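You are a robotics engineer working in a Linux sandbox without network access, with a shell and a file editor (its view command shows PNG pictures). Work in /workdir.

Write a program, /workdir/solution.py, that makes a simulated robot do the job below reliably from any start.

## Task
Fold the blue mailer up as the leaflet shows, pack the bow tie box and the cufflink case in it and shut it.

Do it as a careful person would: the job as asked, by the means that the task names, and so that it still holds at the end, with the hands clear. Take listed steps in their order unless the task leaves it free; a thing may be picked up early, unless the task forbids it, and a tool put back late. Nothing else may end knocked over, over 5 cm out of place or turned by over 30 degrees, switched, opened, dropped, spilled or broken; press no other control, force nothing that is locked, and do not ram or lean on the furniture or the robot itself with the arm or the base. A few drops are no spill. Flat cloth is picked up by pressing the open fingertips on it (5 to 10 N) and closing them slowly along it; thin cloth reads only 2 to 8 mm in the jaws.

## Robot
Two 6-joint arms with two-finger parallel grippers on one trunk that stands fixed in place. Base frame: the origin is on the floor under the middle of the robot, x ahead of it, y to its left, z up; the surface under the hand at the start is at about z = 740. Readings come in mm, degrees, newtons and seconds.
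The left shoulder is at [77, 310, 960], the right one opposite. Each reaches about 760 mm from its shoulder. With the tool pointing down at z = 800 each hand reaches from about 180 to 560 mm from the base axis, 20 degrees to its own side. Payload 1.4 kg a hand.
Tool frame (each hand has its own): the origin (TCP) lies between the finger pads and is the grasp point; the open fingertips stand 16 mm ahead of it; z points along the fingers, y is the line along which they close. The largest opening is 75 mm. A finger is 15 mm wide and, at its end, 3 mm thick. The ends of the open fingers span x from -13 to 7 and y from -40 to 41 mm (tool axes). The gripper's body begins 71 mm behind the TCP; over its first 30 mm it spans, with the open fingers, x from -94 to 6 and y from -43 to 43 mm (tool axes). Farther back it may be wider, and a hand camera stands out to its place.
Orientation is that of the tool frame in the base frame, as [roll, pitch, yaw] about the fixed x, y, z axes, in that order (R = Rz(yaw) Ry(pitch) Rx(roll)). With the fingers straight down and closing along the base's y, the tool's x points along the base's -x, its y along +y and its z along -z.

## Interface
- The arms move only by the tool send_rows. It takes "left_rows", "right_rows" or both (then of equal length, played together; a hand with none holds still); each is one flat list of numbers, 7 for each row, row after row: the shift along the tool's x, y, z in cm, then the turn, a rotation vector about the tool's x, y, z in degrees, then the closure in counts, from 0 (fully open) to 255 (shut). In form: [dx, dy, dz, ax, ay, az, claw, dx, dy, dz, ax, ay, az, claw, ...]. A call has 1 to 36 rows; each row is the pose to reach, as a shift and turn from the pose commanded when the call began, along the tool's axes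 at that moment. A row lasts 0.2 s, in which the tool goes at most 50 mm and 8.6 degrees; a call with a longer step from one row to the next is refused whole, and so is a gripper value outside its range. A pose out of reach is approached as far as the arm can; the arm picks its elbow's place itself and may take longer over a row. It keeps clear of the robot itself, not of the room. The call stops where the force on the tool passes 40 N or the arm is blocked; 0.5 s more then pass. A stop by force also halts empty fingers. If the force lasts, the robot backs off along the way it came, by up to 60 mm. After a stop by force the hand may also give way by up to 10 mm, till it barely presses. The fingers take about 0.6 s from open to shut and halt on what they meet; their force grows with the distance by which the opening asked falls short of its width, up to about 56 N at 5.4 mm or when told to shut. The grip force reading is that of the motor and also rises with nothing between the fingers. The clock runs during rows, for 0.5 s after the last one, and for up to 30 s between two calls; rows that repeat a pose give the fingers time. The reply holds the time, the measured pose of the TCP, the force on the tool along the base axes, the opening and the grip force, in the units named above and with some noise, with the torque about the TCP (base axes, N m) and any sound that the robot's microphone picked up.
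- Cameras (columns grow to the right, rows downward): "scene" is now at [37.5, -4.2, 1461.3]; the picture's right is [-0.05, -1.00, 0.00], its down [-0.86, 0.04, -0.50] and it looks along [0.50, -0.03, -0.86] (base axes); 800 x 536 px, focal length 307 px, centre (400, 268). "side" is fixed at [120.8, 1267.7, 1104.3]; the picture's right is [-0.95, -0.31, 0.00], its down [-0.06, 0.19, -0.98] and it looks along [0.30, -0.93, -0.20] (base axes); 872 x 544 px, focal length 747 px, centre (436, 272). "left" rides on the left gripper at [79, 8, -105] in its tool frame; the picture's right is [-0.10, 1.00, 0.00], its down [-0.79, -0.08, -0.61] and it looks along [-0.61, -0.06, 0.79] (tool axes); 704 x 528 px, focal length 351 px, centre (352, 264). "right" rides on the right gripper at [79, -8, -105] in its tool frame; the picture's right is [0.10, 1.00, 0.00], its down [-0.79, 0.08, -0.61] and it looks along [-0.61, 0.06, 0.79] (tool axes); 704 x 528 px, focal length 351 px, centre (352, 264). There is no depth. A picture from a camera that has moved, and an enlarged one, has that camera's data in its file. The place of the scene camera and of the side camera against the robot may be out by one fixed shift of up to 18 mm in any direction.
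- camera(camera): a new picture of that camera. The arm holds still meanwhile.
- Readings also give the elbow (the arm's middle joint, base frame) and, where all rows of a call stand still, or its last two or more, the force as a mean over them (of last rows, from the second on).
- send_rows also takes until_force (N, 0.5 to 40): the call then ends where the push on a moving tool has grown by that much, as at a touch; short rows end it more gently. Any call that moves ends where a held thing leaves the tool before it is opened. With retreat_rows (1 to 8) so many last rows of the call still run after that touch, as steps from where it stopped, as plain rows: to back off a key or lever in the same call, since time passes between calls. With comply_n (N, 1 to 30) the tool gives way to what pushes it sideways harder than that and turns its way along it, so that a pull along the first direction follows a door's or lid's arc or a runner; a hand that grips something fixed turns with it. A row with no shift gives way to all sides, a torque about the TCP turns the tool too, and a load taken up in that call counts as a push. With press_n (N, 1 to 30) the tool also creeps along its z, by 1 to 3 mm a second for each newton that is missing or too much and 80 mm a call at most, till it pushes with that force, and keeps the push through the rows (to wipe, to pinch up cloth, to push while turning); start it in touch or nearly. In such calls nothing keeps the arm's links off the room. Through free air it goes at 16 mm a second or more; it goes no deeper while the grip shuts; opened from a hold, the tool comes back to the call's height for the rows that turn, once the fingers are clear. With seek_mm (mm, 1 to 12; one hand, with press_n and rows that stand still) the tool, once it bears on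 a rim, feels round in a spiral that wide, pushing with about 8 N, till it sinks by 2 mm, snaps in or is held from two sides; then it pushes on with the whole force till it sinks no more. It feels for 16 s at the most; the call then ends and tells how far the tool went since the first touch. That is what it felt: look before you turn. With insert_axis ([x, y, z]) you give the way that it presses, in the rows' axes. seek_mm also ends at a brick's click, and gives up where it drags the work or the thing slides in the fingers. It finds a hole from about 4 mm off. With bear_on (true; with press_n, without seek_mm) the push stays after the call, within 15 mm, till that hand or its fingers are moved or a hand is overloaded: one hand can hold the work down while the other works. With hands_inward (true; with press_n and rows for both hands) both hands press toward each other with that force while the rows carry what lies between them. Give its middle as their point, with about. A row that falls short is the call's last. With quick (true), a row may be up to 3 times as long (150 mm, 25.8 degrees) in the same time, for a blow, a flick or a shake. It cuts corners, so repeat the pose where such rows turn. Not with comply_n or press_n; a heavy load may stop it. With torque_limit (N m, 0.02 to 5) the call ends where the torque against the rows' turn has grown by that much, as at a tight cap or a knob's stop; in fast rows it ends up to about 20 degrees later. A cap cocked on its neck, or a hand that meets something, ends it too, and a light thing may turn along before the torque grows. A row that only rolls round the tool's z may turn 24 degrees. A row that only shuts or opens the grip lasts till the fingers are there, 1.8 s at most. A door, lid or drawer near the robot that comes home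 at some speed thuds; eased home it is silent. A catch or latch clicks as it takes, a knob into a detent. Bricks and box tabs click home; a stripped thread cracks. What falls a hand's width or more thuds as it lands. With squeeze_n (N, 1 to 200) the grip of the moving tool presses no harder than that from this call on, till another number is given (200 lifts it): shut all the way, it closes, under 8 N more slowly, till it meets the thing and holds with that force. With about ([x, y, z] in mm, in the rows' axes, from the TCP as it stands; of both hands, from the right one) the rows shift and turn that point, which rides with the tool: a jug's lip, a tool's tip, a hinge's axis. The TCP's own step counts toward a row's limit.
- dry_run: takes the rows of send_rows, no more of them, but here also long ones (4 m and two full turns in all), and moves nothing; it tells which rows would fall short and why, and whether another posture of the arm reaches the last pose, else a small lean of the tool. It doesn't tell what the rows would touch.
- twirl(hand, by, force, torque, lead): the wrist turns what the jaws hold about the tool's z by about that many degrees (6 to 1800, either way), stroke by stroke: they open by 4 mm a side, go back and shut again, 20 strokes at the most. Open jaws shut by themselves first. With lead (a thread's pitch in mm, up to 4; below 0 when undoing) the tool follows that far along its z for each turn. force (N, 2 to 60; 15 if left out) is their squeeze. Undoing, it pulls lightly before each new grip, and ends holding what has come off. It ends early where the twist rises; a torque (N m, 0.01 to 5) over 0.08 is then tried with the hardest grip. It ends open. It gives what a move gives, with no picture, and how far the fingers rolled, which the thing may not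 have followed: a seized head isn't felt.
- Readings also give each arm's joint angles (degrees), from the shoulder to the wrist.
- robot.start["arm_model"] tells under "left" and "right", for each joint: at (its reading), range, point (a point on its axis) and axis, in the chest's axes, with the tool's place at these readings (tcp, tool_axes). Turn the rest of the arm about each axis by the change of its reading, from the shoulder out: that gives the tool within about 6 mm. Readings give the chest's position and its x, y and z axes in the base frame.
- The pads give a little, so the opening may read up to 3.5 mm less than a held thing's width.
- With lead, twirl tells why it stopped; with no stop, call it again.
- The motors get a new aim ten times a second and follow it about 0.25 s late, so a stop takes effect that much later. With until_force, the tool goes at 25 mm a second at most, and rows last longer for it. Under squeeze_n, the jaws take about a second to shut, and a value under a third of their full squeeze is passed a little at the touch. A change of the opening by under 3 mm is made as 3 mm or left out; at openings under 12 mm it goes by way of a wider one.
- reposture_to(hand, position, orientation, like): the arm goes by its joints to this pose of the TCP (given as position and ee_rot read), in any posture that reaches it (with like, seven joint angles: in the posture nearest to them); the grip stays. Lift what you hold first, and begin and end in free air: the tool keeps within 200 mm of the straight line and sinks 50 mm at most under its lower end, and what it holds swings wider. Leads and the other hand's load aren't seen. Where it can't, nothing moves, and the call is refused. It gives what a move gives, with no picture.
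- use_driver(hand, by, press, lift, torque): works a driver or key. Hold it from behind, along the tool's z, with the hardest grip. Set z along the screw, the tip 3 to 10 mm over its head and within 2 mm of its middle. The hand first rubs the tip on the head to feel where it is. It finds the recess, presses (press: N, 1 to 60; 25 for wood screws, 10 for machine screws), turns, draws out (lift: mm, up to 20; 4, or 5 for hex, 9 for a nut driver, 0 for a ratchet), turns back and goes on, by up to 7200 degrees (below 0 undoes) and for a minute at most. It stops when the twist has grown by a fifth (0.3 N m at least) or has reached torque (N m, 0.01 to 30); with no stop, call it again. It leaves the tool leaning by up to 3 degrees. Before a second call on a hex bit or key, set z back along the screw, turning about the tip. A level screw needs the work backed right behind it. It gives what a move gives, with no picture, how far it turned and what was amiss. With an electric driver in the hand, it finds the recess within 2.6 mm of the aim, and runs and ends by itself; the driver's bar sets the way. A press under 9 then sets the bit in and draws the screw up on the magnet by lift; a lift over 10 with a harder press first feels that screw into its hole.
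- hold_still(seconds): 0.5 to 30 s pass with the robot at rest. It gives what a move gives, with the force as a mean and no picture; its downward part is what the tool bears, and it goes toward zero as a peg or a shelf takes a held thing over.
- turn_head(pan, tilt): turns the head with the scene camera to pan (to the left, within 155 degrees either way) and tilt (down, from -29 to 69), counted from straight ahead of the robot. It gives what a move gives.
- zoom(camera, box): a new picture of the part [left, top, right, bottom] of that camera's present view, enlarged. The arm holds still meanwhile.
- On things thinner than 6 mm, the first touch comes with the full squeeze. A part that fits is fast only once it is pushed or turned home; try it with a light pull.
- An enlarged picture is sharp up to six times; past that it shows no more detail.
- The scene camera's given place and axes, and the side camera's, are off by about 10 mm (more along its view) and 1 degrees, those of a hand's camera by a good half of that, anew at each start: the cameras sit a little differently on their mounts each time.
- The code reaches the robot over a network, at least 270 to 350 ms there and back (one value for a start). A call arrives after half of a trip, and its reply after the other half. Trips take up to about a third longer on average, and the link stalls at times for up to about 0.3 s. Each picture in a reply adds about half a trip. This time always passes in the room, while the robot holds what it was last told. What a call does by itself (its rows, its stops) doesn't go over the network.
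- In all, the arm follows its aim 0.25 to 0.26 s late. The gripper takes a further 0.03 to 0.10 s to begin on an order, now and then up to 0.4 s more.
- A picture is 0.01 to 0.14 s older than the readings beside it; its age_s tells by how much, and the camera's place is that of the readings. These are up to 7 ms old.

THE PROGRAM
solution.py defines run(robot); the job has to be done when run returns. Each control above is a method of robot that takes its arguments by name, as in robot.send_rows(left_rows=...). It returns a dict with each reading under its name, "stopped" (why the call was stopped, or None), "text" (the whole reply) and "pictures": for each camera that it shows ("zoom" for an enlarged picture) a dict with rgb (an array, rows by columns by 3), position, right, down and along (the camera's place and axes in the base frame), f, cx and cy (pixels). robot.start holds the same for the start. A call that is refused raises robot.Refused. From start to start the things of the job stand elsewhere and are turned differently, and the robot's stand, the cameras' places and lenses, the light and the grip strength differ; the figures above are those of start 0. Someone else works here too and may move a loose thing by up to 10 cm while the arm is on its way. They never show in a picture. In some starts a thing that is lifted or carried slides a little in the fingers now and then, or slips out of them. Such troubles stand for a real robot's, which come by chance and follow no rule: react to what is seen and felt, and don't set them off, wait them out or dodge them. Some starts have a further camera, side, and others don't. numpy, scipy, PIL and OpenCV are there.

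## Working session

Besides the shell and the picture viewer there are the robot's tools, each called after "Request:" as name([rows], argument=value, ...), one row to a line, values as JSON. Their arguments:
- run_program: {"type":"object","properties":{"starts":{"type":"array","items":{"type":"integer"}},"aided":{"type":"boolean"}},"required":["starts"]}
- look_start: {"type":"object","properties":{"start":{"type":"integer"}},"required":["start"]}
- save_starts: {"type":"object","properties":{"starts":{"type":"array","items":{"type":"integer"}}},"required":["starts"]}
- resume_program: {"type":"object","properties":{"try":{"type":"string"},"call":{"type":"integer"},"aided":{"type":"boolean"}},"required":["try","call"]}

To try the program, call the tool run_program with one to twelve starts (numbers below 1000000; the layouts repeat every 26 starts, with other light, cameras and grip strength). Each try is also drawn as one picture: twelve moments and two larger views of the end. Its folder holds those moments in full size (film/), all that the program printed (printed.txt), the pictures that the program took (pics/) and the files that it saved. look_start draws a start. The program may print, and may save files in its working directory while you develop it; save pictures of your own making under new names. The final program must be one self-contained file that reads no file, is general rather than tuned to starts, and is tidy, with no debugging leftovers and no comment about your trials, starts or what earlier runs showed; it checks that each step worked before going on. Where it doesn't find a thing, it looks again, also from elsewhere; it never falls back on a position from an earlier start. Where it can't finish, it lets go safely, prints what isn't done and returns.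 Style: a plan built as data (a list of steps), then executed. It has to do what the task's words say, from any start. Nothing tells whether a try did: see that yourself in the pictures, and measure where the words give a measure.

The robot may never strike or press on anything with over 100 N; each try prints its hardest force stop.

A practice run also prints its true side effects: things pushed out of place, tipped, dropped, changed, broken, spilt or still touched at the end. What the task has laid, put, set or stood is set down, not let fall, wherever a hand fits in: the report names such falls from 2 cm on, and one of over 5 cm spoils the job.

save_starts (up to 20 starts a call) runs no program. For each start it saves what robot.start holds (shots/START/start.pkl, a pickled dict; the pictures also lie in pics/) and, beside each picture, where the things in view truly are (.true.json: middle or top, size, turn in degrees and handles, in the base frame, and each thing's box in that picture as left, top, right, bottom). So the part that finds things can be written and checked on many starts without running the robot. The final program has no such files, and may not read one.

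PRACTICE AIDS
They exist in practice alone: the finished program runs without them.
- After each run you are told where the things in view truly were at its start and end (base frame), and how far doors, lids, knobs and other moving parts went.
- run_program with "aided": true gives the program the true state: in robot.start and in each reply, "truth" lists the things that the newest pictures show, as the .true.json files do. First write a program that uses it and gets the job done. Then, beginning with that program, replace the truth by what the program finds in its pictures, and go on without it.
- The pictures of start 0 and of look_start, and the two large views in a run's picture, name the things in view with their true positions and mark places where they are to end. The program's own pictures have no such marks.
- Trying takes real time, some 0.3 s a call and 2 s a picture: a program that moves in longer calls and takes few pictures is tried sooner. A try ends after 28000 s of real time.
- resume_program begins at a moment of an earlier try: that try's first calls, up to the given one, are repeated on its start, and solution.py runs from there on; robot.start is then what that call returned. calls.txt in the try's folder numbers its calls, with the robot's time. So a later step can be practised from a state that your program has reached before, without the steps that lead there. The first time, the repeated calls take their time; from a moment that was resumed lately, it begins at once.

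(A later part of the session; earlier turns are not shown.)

View /workdir/view/m0.png

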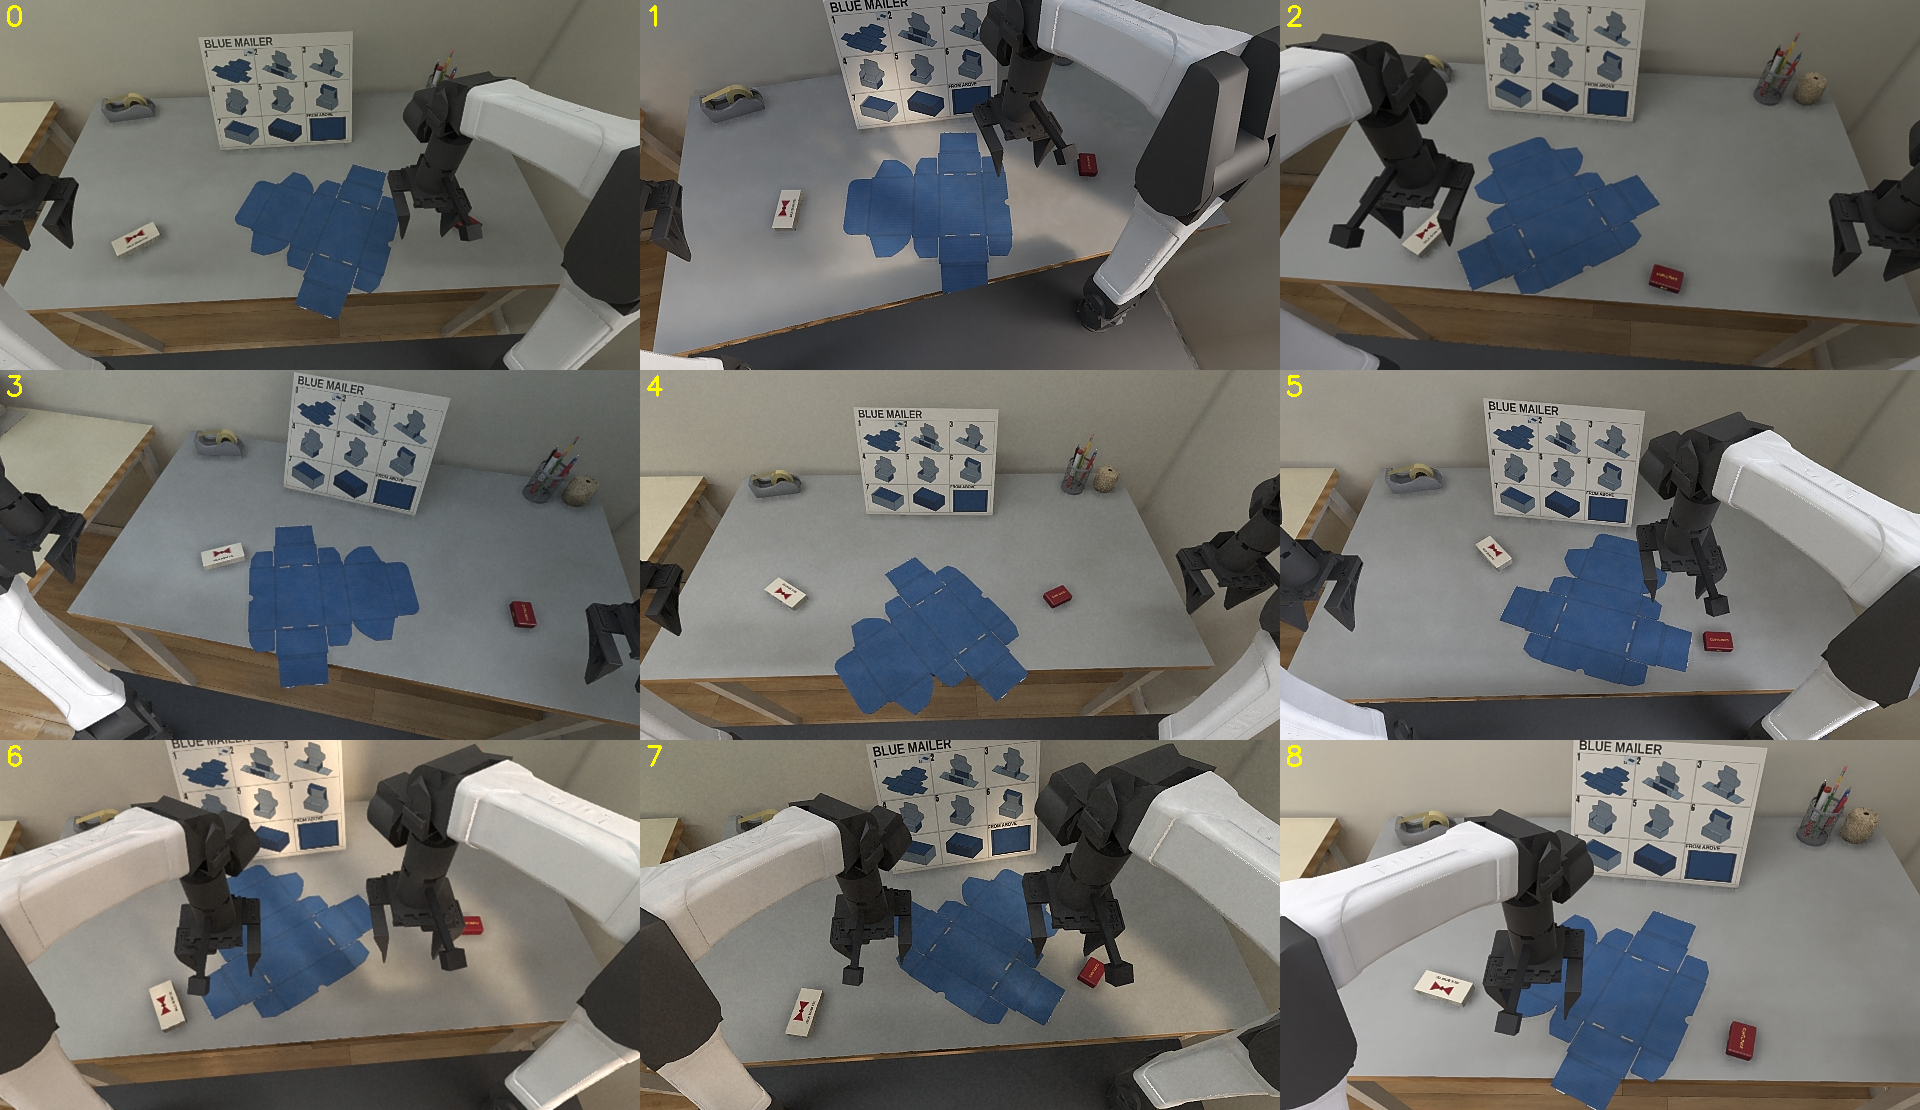

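View /workdir/view/m1.png

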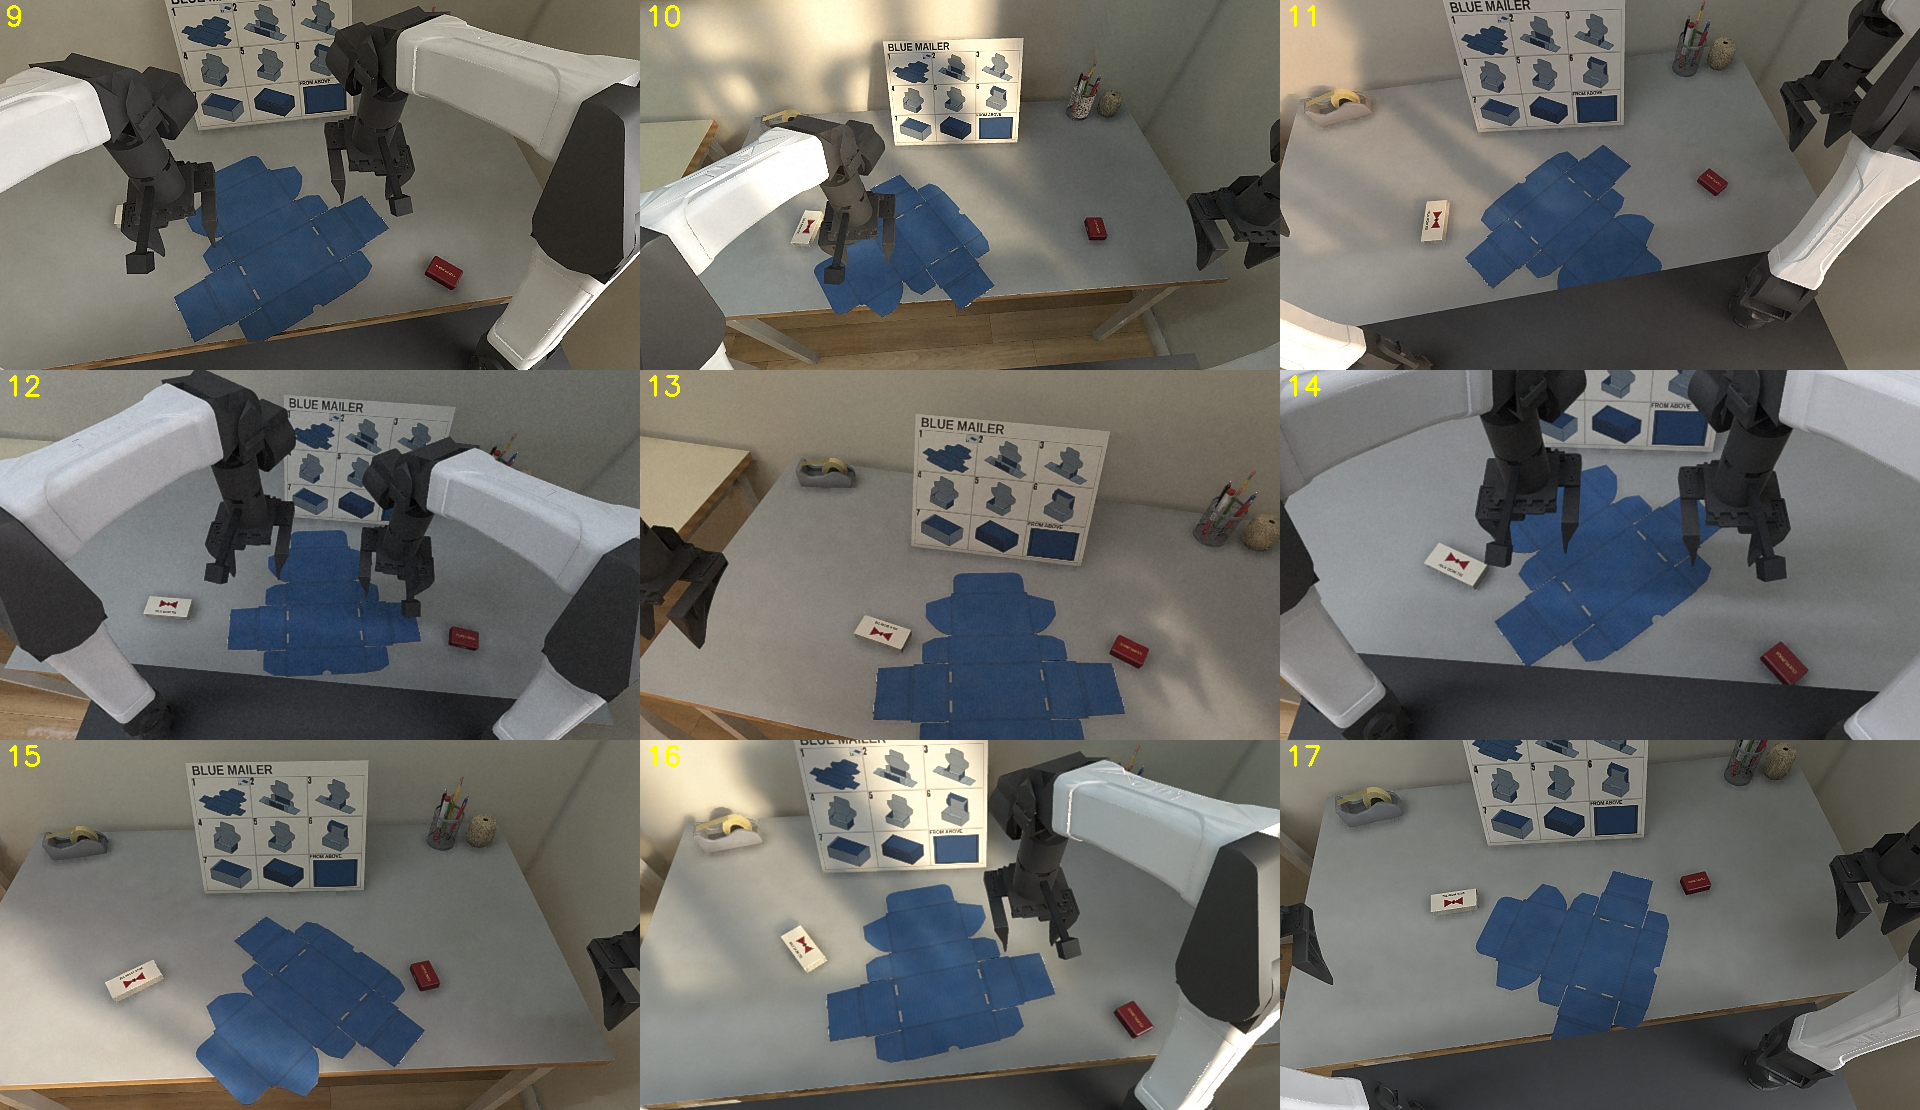

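View /workdir/view/m2.png

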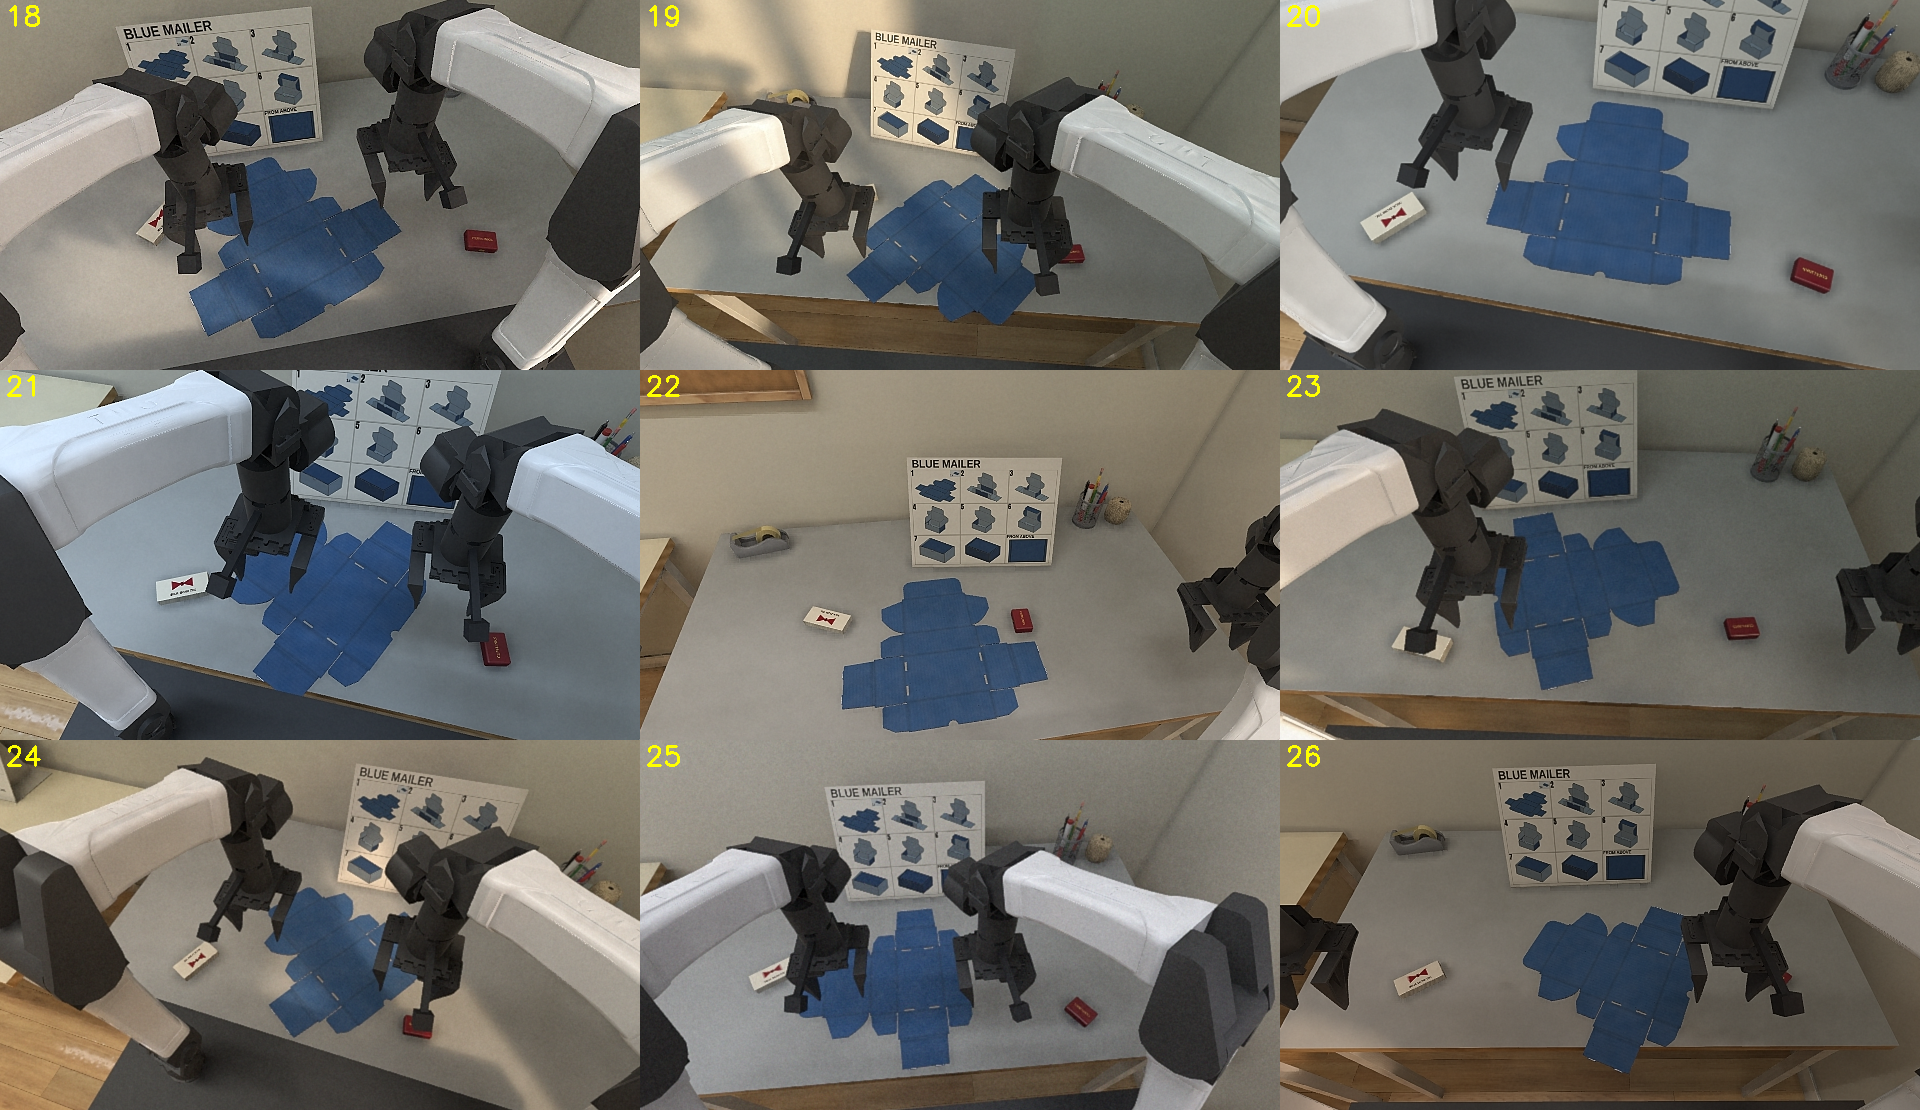

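```bash
cd /workdir; cat > solution.py <<'E'
import numpy as np, json
from PIL import Image
def run(robot):
    print(json.dumps(robot.start.get('truth'))[:6000])
    r=robot.zoom(camera='scene',box=[285,60,445,185])
    print(r['text'])
    Image.fromarray(r['pictures']['zoom']['rgb']).save('z0.png')
    for i,b in enumerate([[290,75,370,130],[350,75,440,130],[290,105,370,180],[350,105,440,180]]):
        r=robot.zoom(camera='scene',box=b)
        Image.fromarray(r['pictures']['zoom']['rgb']).save(f'z{i+1}.png')
    r=robot.zoom(camera='scene',box=[260,200,490,390])
    Image.fromarray(r['pictures']['zoom']['rgb']).save('z5.png')
    print({k:(v if k!='rgb' else v.shape) for k,v in r['pictures']['zoom'].items()})
    print(json.dumps(r.get('truth'))[:6000])
    print(r.keys())
E
```

```text
(no output)
```

Request:
run_program(starts=[4], aided=true)

```text
start 4: the program ran to its end; ended at 5 s after 6 calls; force stops 0; side effects: none; picture: runs/003_start4/film.png
truly, at the start (base frame, mm): blue mailer middle [447.0, 2.0, 741.0], turned 38.0 degrees; bow tie box middle [533.0, 450.0, 749.0], turned 56.0 degrees; blue mailer inside top [444.0, 5.0, 743.0], turned 38.0 degrees; cufflink case middle [506.0, -296.0, 751.0], turned 116.0 degrees; blue mailer tuck flap middle [282.0, 217.0, 741.0], turned to -0.0 degrees (shut 90.0, open 0.0); blue mailer right lid wing middle [423.0, 216.0, 741.0], turned to 0.0 degrees (shut 90.0, open 0.0); blue mailer left front ear middle [406.0, -144.0, 741.0], turned to -0.0 degrees (shut 90.0, open 0.0); blue mailer left inner wall middle [284.0, -123.0, 741.0], turned to -0.0 degrees (shut 90.0, open 0.0); blue mailer lid middle [335.0, 148.0, 741.0], turned to -0.0 degrees (shut 90.0, open 0.0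)
truly, at the end (base frame, mm): blue mailer middle [447.0, 2.0, 741.0], turned 38.0 degrees; bow tie box middle [533.0, 450.0, 749.0], turned 56.0 degrees; blue mailer inside top [444.0, 5.0, 743.0], turned 38.0 degrees; cufflink case middle [506.0, -296.0, 751.0], turned 116.0 degrees; blue mailer tuck flap middle [282.0, 217.0, 741.0], turned to -0.0 degrees (shut 90.0, open 0.0); blue mailer right lid wing middle [423.0, 216.0, 741.0], turned to 0.0 degrees (shut 90.0, open 0.0); blue mailer left front ear middle [406.0, -144.0, 741.0], turned to -0.0 degrees (shut 90.0, open 0.0); blue mailer left inner wall middle [284.0, -123.0, 741.0], turned to -0.0 degrees (shut 90.0, open 0.0); blue mailer lid middle [335.0, 148.0, 741.0], turned to -0.0 degrees (shut 90.0, open 0.0)
truly, parts that move: blue mailer tuck flap turns from 90 (shut) to 0 (open) degrees: -0 at the start, -0 to -0 on the way, -0 at the end; blue mailer right lid wing turns from 90 (shut) to 0 (open) degrees: 0 at the start, 0 to 0 on the way, 0 at the end; blue mailer left front ear turns from 90 (shut) to 0 (open) degrees: -0 at the start, -0 to -0 on the way, -0 at the end; blue mailer left inner wall turns from 90 (shut) to 0 (open) degrees: -0 at the start, -0 to -0 on the way, -0 at the end; blue mailer lid turns from 90 (shut) to 0 (open) degrees: -0 at the start, -0 to -0 on the way, -0 at the end
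, 0.79, 0.0], "pivot": [428.0, -130.0, 741.0], "now": -0.0, "shut_open": [90.0, 0.0]}, {"name": "blue mailer left inner wall", "centre": [284.0, -123.0, 741.0], "handles": [[264.0, -138.0, 741.0]], "moves": "turns", "axis": [-0.61, 0.79, 0.0], "pivot": [310.0, -103.0, 741.0], "now": -0.0, "shut_open": [90.0, 0.0]}, {"name": "blue mailer lid", "centre": [335.0, 148.0, 741.0], "moves": "turns", "axis": [0.79, 0.61, 0.0], "pivot": [370.0, 102.0, 741.0], "now": -0.0, "shut_open": [90.0, 0.0]}]
4.29 times; it has an f, cx and cy of its own
{'position': array([  39.6,   -2.3, 1463.2]), 'right': array([-0.0271, -0.9996,  0.    ]), 'down': array([-0.8519,  0.0231, -0.5232]), 'along': array([ 0.523 , -0.0142, -0.8522]), 'f': 870.0, 'cx': 470.5, 'cy': 191.8, 'age_s': 0.02, 'rgb': (536, 800, 3)}
[{"name": "blue mailer", "centre": [447.0, 2.0, 741.0], "size": [196.0, 118.0, 3.0], "yaw": 38.0, "tilt": 0, "foot_top_z": [740.0, 743.0]}, {"name": "bow tie box", "centre": [533.0, 450.0, 749.0], "size": [110.0, 50.0, 19.0], "yaw": 56.0, "tilt": 0, "foot_top_z": [740.0, 759.0]}, {"name": "blue mailer inside", "top": [444.0, 5.0, 743.0], "size": [152.0, 91.0], "yaw": 38.0}, {"name": "cufflink case", "centre": [506.0, -296.0, 751.0], "size": [66.0, 46.0, 22.0], "yaw": 116.0, "tilt": 0, "foot_top_z": [740.0, 762.0]}, {"name": "blue mailer tuck flap", "centre": [282.0, 217.0, 741.0], "handles": [[268.0, 234.0, 741.0]], "moves": "turns", "axis": [0.79, 0.61, 0.0], "pivot": [300.0, 193.0, 741.0], "now": -0.0, "shut_open": [90.0, 0.0]}, {"name": "blue mailer right lid wing", "centre": [423.0, 216.0, 741.0], "handles": [[436.0, 241.0, 741.0]], "moves": "turns", "axis": [0.61, -0.79, 0.0], "pivot": [405.0, 199.0, 741.0], "now": 0.0, "shut_open": [90.0, 0.0]}, {"name": "blue mailer left front ear",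 "centre": [406.0, -144.0, 741.0], "handles": [[387.0, -153.0, 741.0]], "moves": "turns", "axis": [-0.61, 0.79, 0.0], "pivot": [428.0, -130.0, 741.0], "now": -0.0, "shut_open": [90.0, 0.0]}, {"name": "blue mailer left inner wall", "centre": [284.0, -123.0, 741.0], "handles": [[264.0, -138.0, 741.0]], "moves": "turns", "axis": [-0.61, 0.79, 0.0], "pivot": [310.0, -103.0, 741.0], "now": -0.0, "shut_open": [90.0, 0.0]}, {"name": "blue mailer lid", "centre": [335.0, 148.0, 741.0], "moves": "turns", "axis": [0.79, 0.61, 0.0], "pivot": [370.0, 102.0, 741.0], "now": -0.0, "shut_open": [90.0, 0.0]}]
dict_keys(['stopped', 'text', '2.82 times; it has an f, cx and cy of its own', 'truth', 'pictures'])
```

```bash
cd /workdir; ls runs/003_start4 runs/003_start4/*; cat runs/003_start4/calls.txt
```

```text
runs/003_start4/calls.txt
runs/003_start4/film.png
runs/003_start4/printed.txt
runs/003_start4/solution.py
runs/003_start4/z0.png
runs/003_start4/z1.png
runs/003_start4/z2.png
runs/003_start4/z3.png
runs/003_start4/z4.png
runs/003_start4/z5.png

runs/003_start4:
calls.txt
film
film.png
pics
printed.txt
solution.py
z0.png
z1.png
z2.png
z3.png
z4.png
z5.png

runs/003_start4/film:
00_0s.png
01_0s.png
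02_0s.png
03_0s.png
04_0s.png
05_0s.png
06_5s.png
07_5s.png
08_5s.png
09_5s.png
10_5s.png
11_5s.png

runs/003_start4/pics:
000_left.json
000_left.png
000_right.json
000_right.png
000_scene.json
000_scene.png
000_side.json
000_side.png
001_zoom.json
001_zoom.png
002_zoom.json
002_zoom.png
003_zoom.json
003_zoom.png
004_zoom.json
004_zoom.png
005_zoom.json
005_zoom.png
006_zoom.json
006_zoom.png
1 0.3 s zoom
2 1.1 s zoom
3 1.9 s zoom
4 2.7 s zoom
5 3.5 s zoom
6 4.3 s zoom
```

View /workdir/runs/003_start4/z0.png

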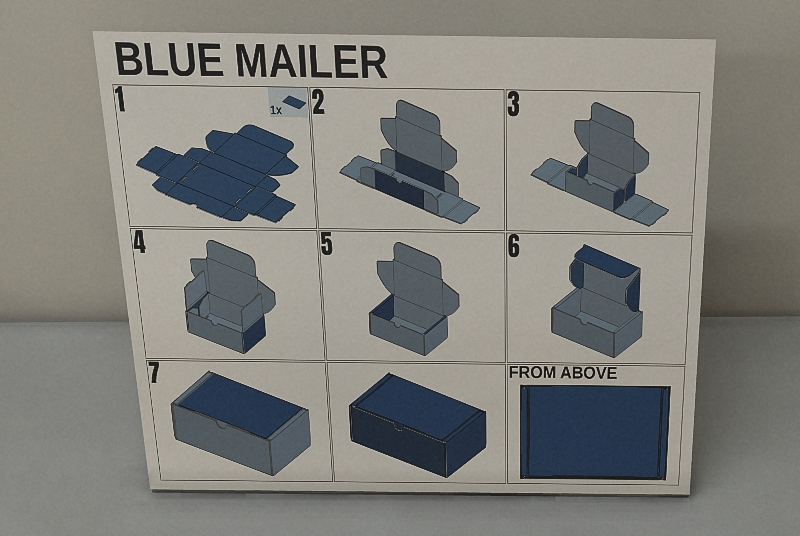

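View /workdir/runs/003_start4/z5.png

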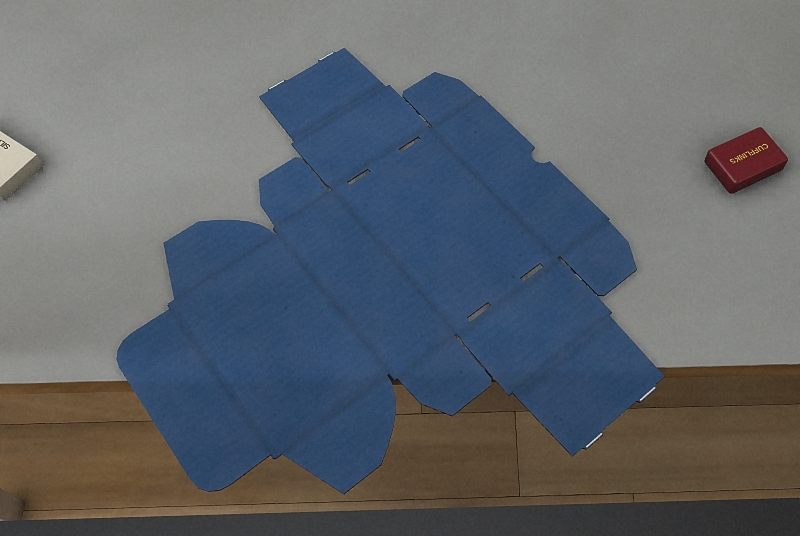

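```bash
cd /workdir; python3 -c "
import cv2,numpy as np
ims=[cv2.imread(f'runs/003_start4/z{i}.png') for i in (1,2,3,4)]
print([i.shape for i in ims])
cv2.imwrite('view/leaf.png',np.vstack([np.hstack(ims[:2]),np.hstack(ims[2:])]))"; python3 - <<'E'
import json,numpy as np,collections
D=collections.defaultdict(list)
for s in range(26):
    T={}
    for c in ['scene','left','right','side']:
        for t in json.load(open(f'/workdir/shots/{s}/pics/000_{c}.true.json'))['things']: T[t['name']]=t
    m=T['blue mailer']; a=np.radians(m['yaw']); R=np.array([[np.cos(a),np.sin(a)],[-np.sin(a),np.cos(a)]])
    for k,t in T.items():
        if k.startswith('blue mailer '):
            for f in ('centre','pivot','top'):
                if f in t: D[k,f].append(R@(np.array(t[f][:2])-m['centre'][:2]))
            if 'handles' in t: D[k,'h'].append(R@(np.array(t['handles'][0][:2])-m['centre'][:2]))
            if 'axis' in t: D[k,'ax'].append(R@(np.array(t['axis'][:2])))
for k in sorted(D): print(k,len(D[k]),np.mean(D[k],0).round(1),np.std(D[k],0).round(1))
E
```

```text
[(536, 800, 3), (536, 800, 3), (536, 800, 3), (536, 800, 3)]
('blue mailer back wall', 'ax') 19 [ 1. -0.] [0. 0.]
('blue mailer back wall', 'centre') 19 [-0.1 92.7] [0.6 0.4]
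('blue mailer back wall', 'pivot') 19 [ 0.  58.9] [0.5 0.4]
('blue mailer front wall', 'ax') 21 [-1. -0.] [0. 0.]
('blue mailer front wall', 'centre') 21 [  0.  -92.1] [0.5 0.3]
('blue mailer front wall', 'pivot') 21 [  0. -59.] [0.4 0.5]
('blue mailer inside', 'top') 26 [0.  4.1] [0.4 0.4]
('blue mailer left back ear', 'ax') 19 [-0.  1.] [0. 0.]
('blue mailer left back ear', 'centre') 19 [-121.4   91.1] [0.6 0.7]
('blue mailer left back ear', 'h') 19 [-141.9   87.2] [0.7 0.7]
('blue mailer left back ear', 'pivot') 19 [-94.9  93.1] [0.6 0.7]
('blue mailer left front ear', 'ax') 22 [0. 1.] [0. 0.]
('blue mailer left front ear', 'centre') 22 [-121.4  -90.9] [0.6 0.6]
('blue mailer left front ear', 'h') 22 [-142.   -86.9] [0.7 0.8]
('blue mailer left front ear', 'pivot') 22 [-95.1 -93. ] [0.7 0.5]
('blue mailer left inner wall', 'ax') 20 [0. 1.] [0. 0.]
('blue mailer left inner wall', 'centre') 20 [-2.051e+02  2.000e-01] [0.3 1. ]
('blue mailer left inner wall', 'h') 20 [-230.5    0.3] [0.4 1.2]
('blue mailer left inner wall', 'pivot') 20 [-172.1    0.3] [0.4 0.8]
('blue mailer left lid wing', 'ax') 13 [0. 1.] [0. 0.]
('blue mailer left lid wing', 'centre') 13 [-112.   183.8] [1.1 0.6]
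('blue mailer left lid wing', 'h') 13 [-137.   195.5] [1.1 0.6]
('blue mailer left lid wing', 'pivot') 13 [-87.1 181.7] [1.1 0.5]
('blue mailer left outer wall', 'ax') 20 [0. 1.] [0. 0.]
('blue mailer left outer wall', 'centre') 20 [-1.32e+02  1.00e-01] [0.5 0.7]
('blue mailer left outer wall', 'pivot') 20 [-98.3   0.1] [0.5 0.5]
('blue mailer left wall top', 'ax') 18 [0. 1.] [0. 0.]
('blue mailer left wall top', 'centre') 18 [-169.     0.2] [0.4 0.9]
('blue mailer left wall top', 'pivot') 18 [-165.3    0.3] [0.5 0.8]
('blue mailer lid', 'ax') 14 [1. 0.] [0. 0.]
('blue mailer lid', 'centre') 14 [1.000e-01 1.835e+02] [1.  0.4]
('blue mailer lid', 'pivot') 14 [1.000e-01 1.261e+02] [0.7 0.3]
('blue mailer right back ear', 'ax') 12 [ 0. -1.] [0. 0.]
('blue mailer right back ear', 'centre') 12 [121.   91.4] [0.6 0.7]
('blue mailer right back ear', 'h') 12 [141.6  87.5] [0.6 0.9]
('blue mailer right back ear', 'pivot') 12 [94.8 93.3] [0.6 0.6]
('blue mailer right front ear', 'ax') 21 [-0. -1.] [0. 0.]
('blue mailer right front ear', 'centre') 21 [121.3 -91.2] [0.5 0.7]
('blue mailer right front ear', 'h') 21 [141.8 -87.4] [0.5 0.8]
('blue mailer right front ear', 'pivot') 21 [ 94.8 -93.4] [0.5 0.6]
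('blue mailer right inner wall', 'ax') 15 [-0. -1.] [0. 0.]
('blue mailer right inner wall', 'centre') 15 [ 2.05e+02 -1.00e-01] [0.4 1.3]
('blue mailer right inner wall', 'h') 15 [ 2.304e+02 -1.000e-01] [0.4 1.4]
('blue mailer right inner wall', 'pivot') 15 [172.   -0.3] [0.3 1.1]
('blue mailer right lid wing', 'ax') 10 [-0. -1.] [0. 0.]
('blue mailer right lid wing', 'centre') 10 [111.8 183.7] [1.  0.6]
('blue mailer right lid wing', 'h') 10 [137.1 195.6] [0.9 0.8]
('blue mailer right lid wing', 'pivot') 10 [ 87.  181.7] [1.1 0.7]
('blue mailer right outer wall', 'ax') 18 [-0. -1.] [0. 0.]
('blue mailer right outer wall', 'centre') 18 [ 1.32e+02 -1.00e-01] [0.4 0.8]
('blue mailer right outer wall', 'pivot') 18 [98.2 -0.2] [0.4 0.6]
('blue mailer right wall top', 'ax') 16 [-0. -1.] [0. 0.]
('blue mailer right wall top', 'centre') 16 [168.8  -0.2] [0.3 1. ]
('blue mailer right wall top', 'pivot') 16 [165.2  -0. ] [0.5 1. ]
('blue mailer tuck flap', 'ax') 8 [1. 0.] [0. 0.]
('blue mailer tuck flap', 'centre') 8 [-2.000e-01  2.706e+02] [1.8 0.5]
('blue mailer tuck flap', 'h') 8 [-1.000e-01  2.926e+02] [1.7 0.5]
('blue mailer tuck flap', 'pivot') 8 [-1.000e-01  2.406e+02] [1.4 0.3]
```

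View /workdir/view/leaf.png

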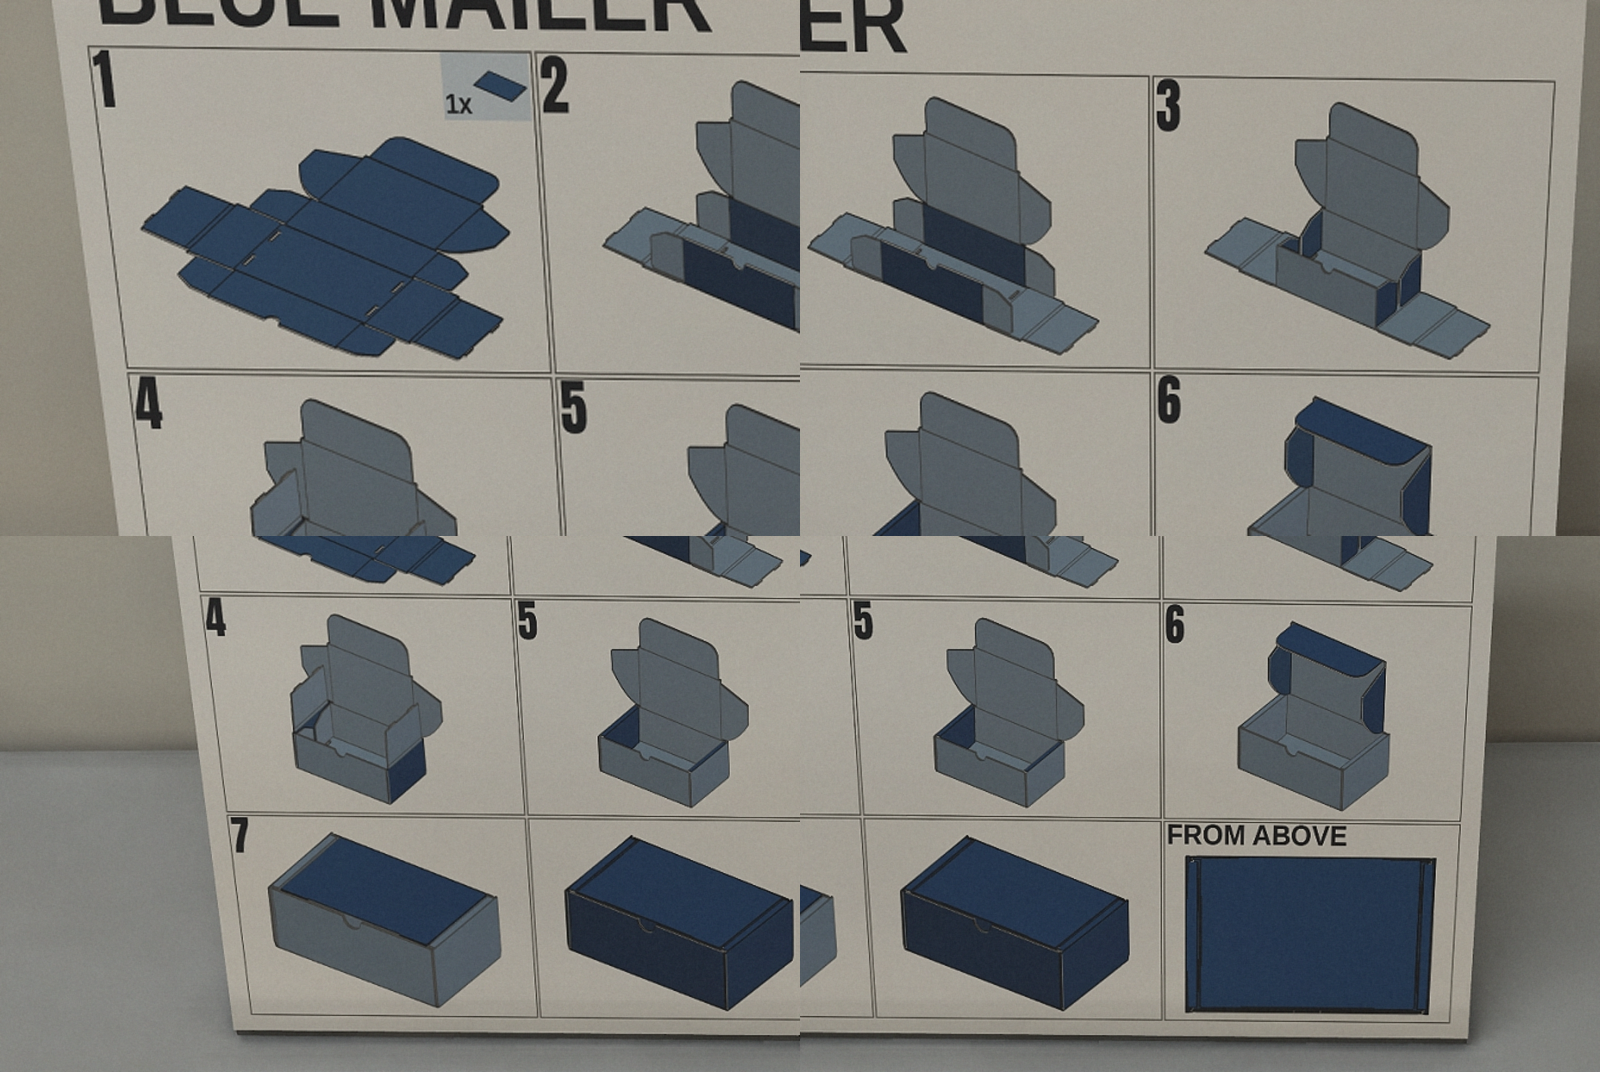

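```bash
cd /workdir
cat > solution.py <<'E'
import numpy as np, json, time
from PIL import Image
def run(robot):
    def show(tag,r):
        print('---',tag); print(r['text']); print([k for k in r.keys()], list(r.get('pictures',{})))
    show('dry',robot.dry_run(left_rows=[0,0,10,0,0,0,0, 0,0,20,0,0,0,0, -50,0,20,0,0,0,0]))
    show('still',robot.send_rows(left_rows=[0,0,0,0,0,0,0]*2))
    show('repo',robot.reposture_to(hand='left',position=[400,250,850],orientation=[180,0,180]))
    show('still',robot.hold_still(seconds=1))
    show('still',robot.send_rows(left_rows=[0,0,0,0,0,0,0]*2))
    show('down',robot.send_rows(left_rows=[0,0,2,0,0,0,255, 0,0,4,0,0,0,255,0,0,6,0,0,0,255]))
    show('touch',robot.send_rows(left_rows=sum([[0,0,.5*i,0,0,0,255] for i in range(1,14)],[]),until_force=5))
    show('still',robot.send_rows(left_rows=[0,0,0,0,0,0,255]*2))
    for i in range(5):
        show('press',robot.send_rows(left_rows=[0,0,0.3,0,0,0,255]*3))
    show('up',robot.send_rows(left_rows=[0,0,-2,0,0,0,255, 0,0,-4,0,0,0,255]))
    show('cam',robot.camera(camera='left'))
    show('cam',robot.camera(camera='scene'))
    show('cam',robot.camera(camera='side'))
E
```

```text
(no output)
```

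Request:
run_program(starts=[20], aided=true)

```text
start 20: the program ran to its end; ended at 22 s after 17 calls; force stops 0; side effects: none; picture: runs/004_start20/film.png
truly, at the start (base frame, mm): blue mailer middle [404.0, 44.0, 741.0], turned -89.0 degrees; bow tie box middle [325.0, 457.0, 749.0], turned 139.0 degrees; blue mailer inside top [408.0, 44.0, 743.0], turned -89.0 degrees; cufflink case middle [346.0, -343.0, 751.0], turned 76.0 degrees; blue mailer left front ear middle [311.0, 164.0, 741.0], turned to -0.0 degrees (shut 90.0, open 0.0); blue mailer left inner wall middle [401.0, 249.0, 741.0], turned to 0.0 degrees (shut 90.0, open 0.0); blue mailer left wall top middle [401.0, 213.0, 741.0], turned to 0.0 degrees (shut 90.0, open 0.0); blue mailer left outer wall middle [402.0, 176.0, 741.0], turned to -0.0 degrees (shut 90.0, open 0.0); blue mailer left back ear middle [493.0, 167.0, 741.0], turned to 0.0 degrees (shut 90.0, open 0.0); blue mailer front wall middle [312.0, 43.0, 741.0], turned to 0.0 degrees (shut 90.0, open 0.0); blue mailer back wall middle [497.0, 46.0, 741.0], turned to -0.0 degrees (shut 90.0, open 0.0); blue mailer left lid wing middle [586.0, 159.0, 741.0], turned to 0.0 degrees (shut 90.0, open 0.0); blue mailer right front ear middle [315.0, -79.0, 741.0], turned to -0.0 degrees (shut 90.0, open 0.0); blue mailer lid middle [588.0, 47.0, 741.0], turned to -0.0 degrees (shut 90.0, open 0.0); blue mailer right inner wall middle [407.0, -161.0, 741.0], turned to 0.0 degrees (shut 90.0, open 0.0); blue mailer right outer wall middle [406.0, -88.0, 741.0], turned to -0.0 degrees (shut 90.0, open 0.0)
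truly, at the end (base frame, mm): blue mailer middle [404.0, 44.0, 742.0], turned -89.0 degrees; bow tie box middle [325.0, 457.0, 749.0], turned 139.0 degrees; blue mailer inside top [408.0, 44.0, 743.0], turned -89.0 degrees; cufflink case middle [346.0, -343.0, 751.0], turned 76.0 degrees; blue mailer left inner wall middle [401.0, 249.0, 742.0], turned to 0.0 degrees (shut 90.0, open 0.0); blue mailer left wall top middle [401.0, 213.0, 742.0], turned to -0.0 degrees (shut 90.0, open 0.0); blue mailer left outer wall middle [402.0, 176.0, 742.0], turned to -0.0 degrees (shut 90.0, open 0.0); blue mailer left front ear middle [311.0, 164.0, 742.0], turned to -0.0 degrees (shut 90.0, open 0.0); blue mailer left back ear middle [493.0, 167.0, 742.0], turned to 0.0 degrees (shut 90.0, open 0.0); blue mailer left lid wing middle [586.0, 159.0, 742.0], turned to 0.0 degrees (shut 90.0, open 0.0); blue mailer front wall middle [312.0, 43.0, 742.0], turned to 0.0 degrees (shut 90.0, open 0.0); blue mailer back wall middle [497.0, 46.0, 742.0], turned to -0.0 degrees (shut 90.0, open 0.0); blue mailer lid middle [587.0, 47.0, 742.0], turned to 0.0 degrees (shut 90.0, open 0.0); blue mailer right outer wall middle [406.0, -88.0, 742.0], turned to 0.0 degrees (shut 90.0, open 0.0); blue mailer right front ear middle [315.0, -78.0, 742.0], turned to 0.0 degrees (shut 90.0, open 0.0); blue mailer right back ear middle [497.0, -76.0, 742.0], turned to 0.0 degrees (shut 90.0, open 0.0)
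truly, parts that move: blue mailer left front ear turns from 90 (shut) to 0 (open) degrees: -0 at the start, -0 to -0 on the way, -0 at the end; blue mailer left inner wall turns from 90 (shut) to 0 (open) degrees: 0 at the start, 0 to 0 on the way, 0 at the end; blue mailer left wall top turns from 90 (shut) to 0 (open) degrees: 0 at the start, 0 to 0 on the way, -0 at the end; blue mailer left outer wall turns from 90 (shut) to 0 (open) degrees: -0 at the start, -0 to -0 on the way, -0 at the end; blue mailer left back ear turns from 90 (shut) to 0 (open) degrees: 0 at the start, 0 to 0 on the way, 0 at the end; blue mailer front wall turns from 90 (shut) to 0 (open) degrees: 0 at the start, 0 to 0 on the way, 0 at the end; blue mailer back wall turns from 90 (shut) to 0 (open) degrees: -0 at the start, -0 to -0 on the way, -0 at the end; blue mailer left lid wing turns from 90 (shut) to 0 (open) degrees: 0 at the start, 0 to 0 on the way, 0 at the end
7.8]
left_elbow: [252.0, 274.0, 1159.0]
right_position: [355.1, -489.5, 951.0]
right_ee_rot: [-178.7, 0.4, 179.8]
right_force: [0.8, -0.5, 0.4]
right_mean force: [0.35, 0.0, 0.23]
right_wrist_torque: [0.01, 0.01, 0.02]
right_grip_width: 75.0
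right_grasp_force: 0.0
right_joint angles: [-28.8, 25.2, 0.0, 80.3, 73.6, 90.9, -28.6]
right_elbow: [176.0, -364.3, 1199.0]
left joints allow a turn about the tool's z of: [130.0, -110.0]
chest position: [-0.1, -0.1, 959.9]
chest axes: [[1.0, 0.0, 0.0001], [0.0, 1.0, 0.0001], [-0.0001, -0.0001, 1.0]]
head pan, tilt: [10.1, 65.1]
['stopped', 'text', 'clock', 'left_position', 'left_ee_rot', 'left_force', 'left_mean force', 'left_wrist_torque', 'left_grip_width', 'left_grasp_force', 'left_joint angles', 'left_elbow', 'right_position', 'right_ee_rot', 'right_force', 'right_mean force', 'right_wrist_torque', 'right_grip_width', 'right_grasp_force', 'right_joint angles', 'right_elbow', "left joints allow a turn about the tool's z of", 'chest position', 'chest axes', 'head pan, tilt', 'truth', 'pictures'] []
--- up
clock: 20.3
left_position: [395.4, 249.3, 775.0]
left_ee_rot: [179.8, -0.9, -179.9]
left_force: [-0.1, 0.2, -2.6]
left_wrist_torque: [0.04, -0.03, 0.04]
left_grip_width: 0.0
left_grasp_force: 39.8
left_joint angles: [7.6, 38.6, 0.0, 102.1, 40.2, 90.1, 7.7]
left_elbow: [242.9, 275.8, 1166.0]
right_position: [355.1, -489.5, 951.0]
right_ee_rot: [-178.7, 0.4, 179.8]
right_force: [-0.3, -0.2, 0.0]
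right_wrist_torque: [-0.02, 0.02, 0.03]
right_grip_width: 75.0
right_grasp_force: 0.1
right_joint angles: [-28.8, 25.2, 0.0, 80.3, 73.6, 90.9, -28.6]
right_elbow: [176.0, -364.3, 1199.0]
left joints allow a turn about the tool's z of: [130.0, -110.0]
chest position: [0.0, 0.0, 959.9]
chest axes: [[1.0, 0.0, 0.0], [0.0, 1.0, 0.0], [0.0, 0.0, 1.0]]
head pan, tilt: [10.1, 65.1]
['stopped', 'text', 'clock', 'left_position', 'left_ee_rot', 'left_force', 'left_wrist_torque', 'left_grip_width', 'left_grasp_force', 'left_joint angles', 'left_elbow', 'right_position', 'right_ee_rot', 'right_force', 'right_wrist_torque', 'right_grip_width', 'right_grasp_force', 'right_joint angles', 'right_elbow', "left joints allow a turn about the tool's z of", 'chest position', 'chest axes', 'head pan, tilt', 'truth', 'pictures'] []
--- cam
taken
['stopped', 'text', 'taken', 'truth', 'pictures'] ['left']
--- cam
taken
['stopped', 'text', 'taken', 'truth', 'pictures'] ['scene']
--- cam
taken
['stopped', 'text', 'taken', 'truth', 'pictures'] ['side']
```

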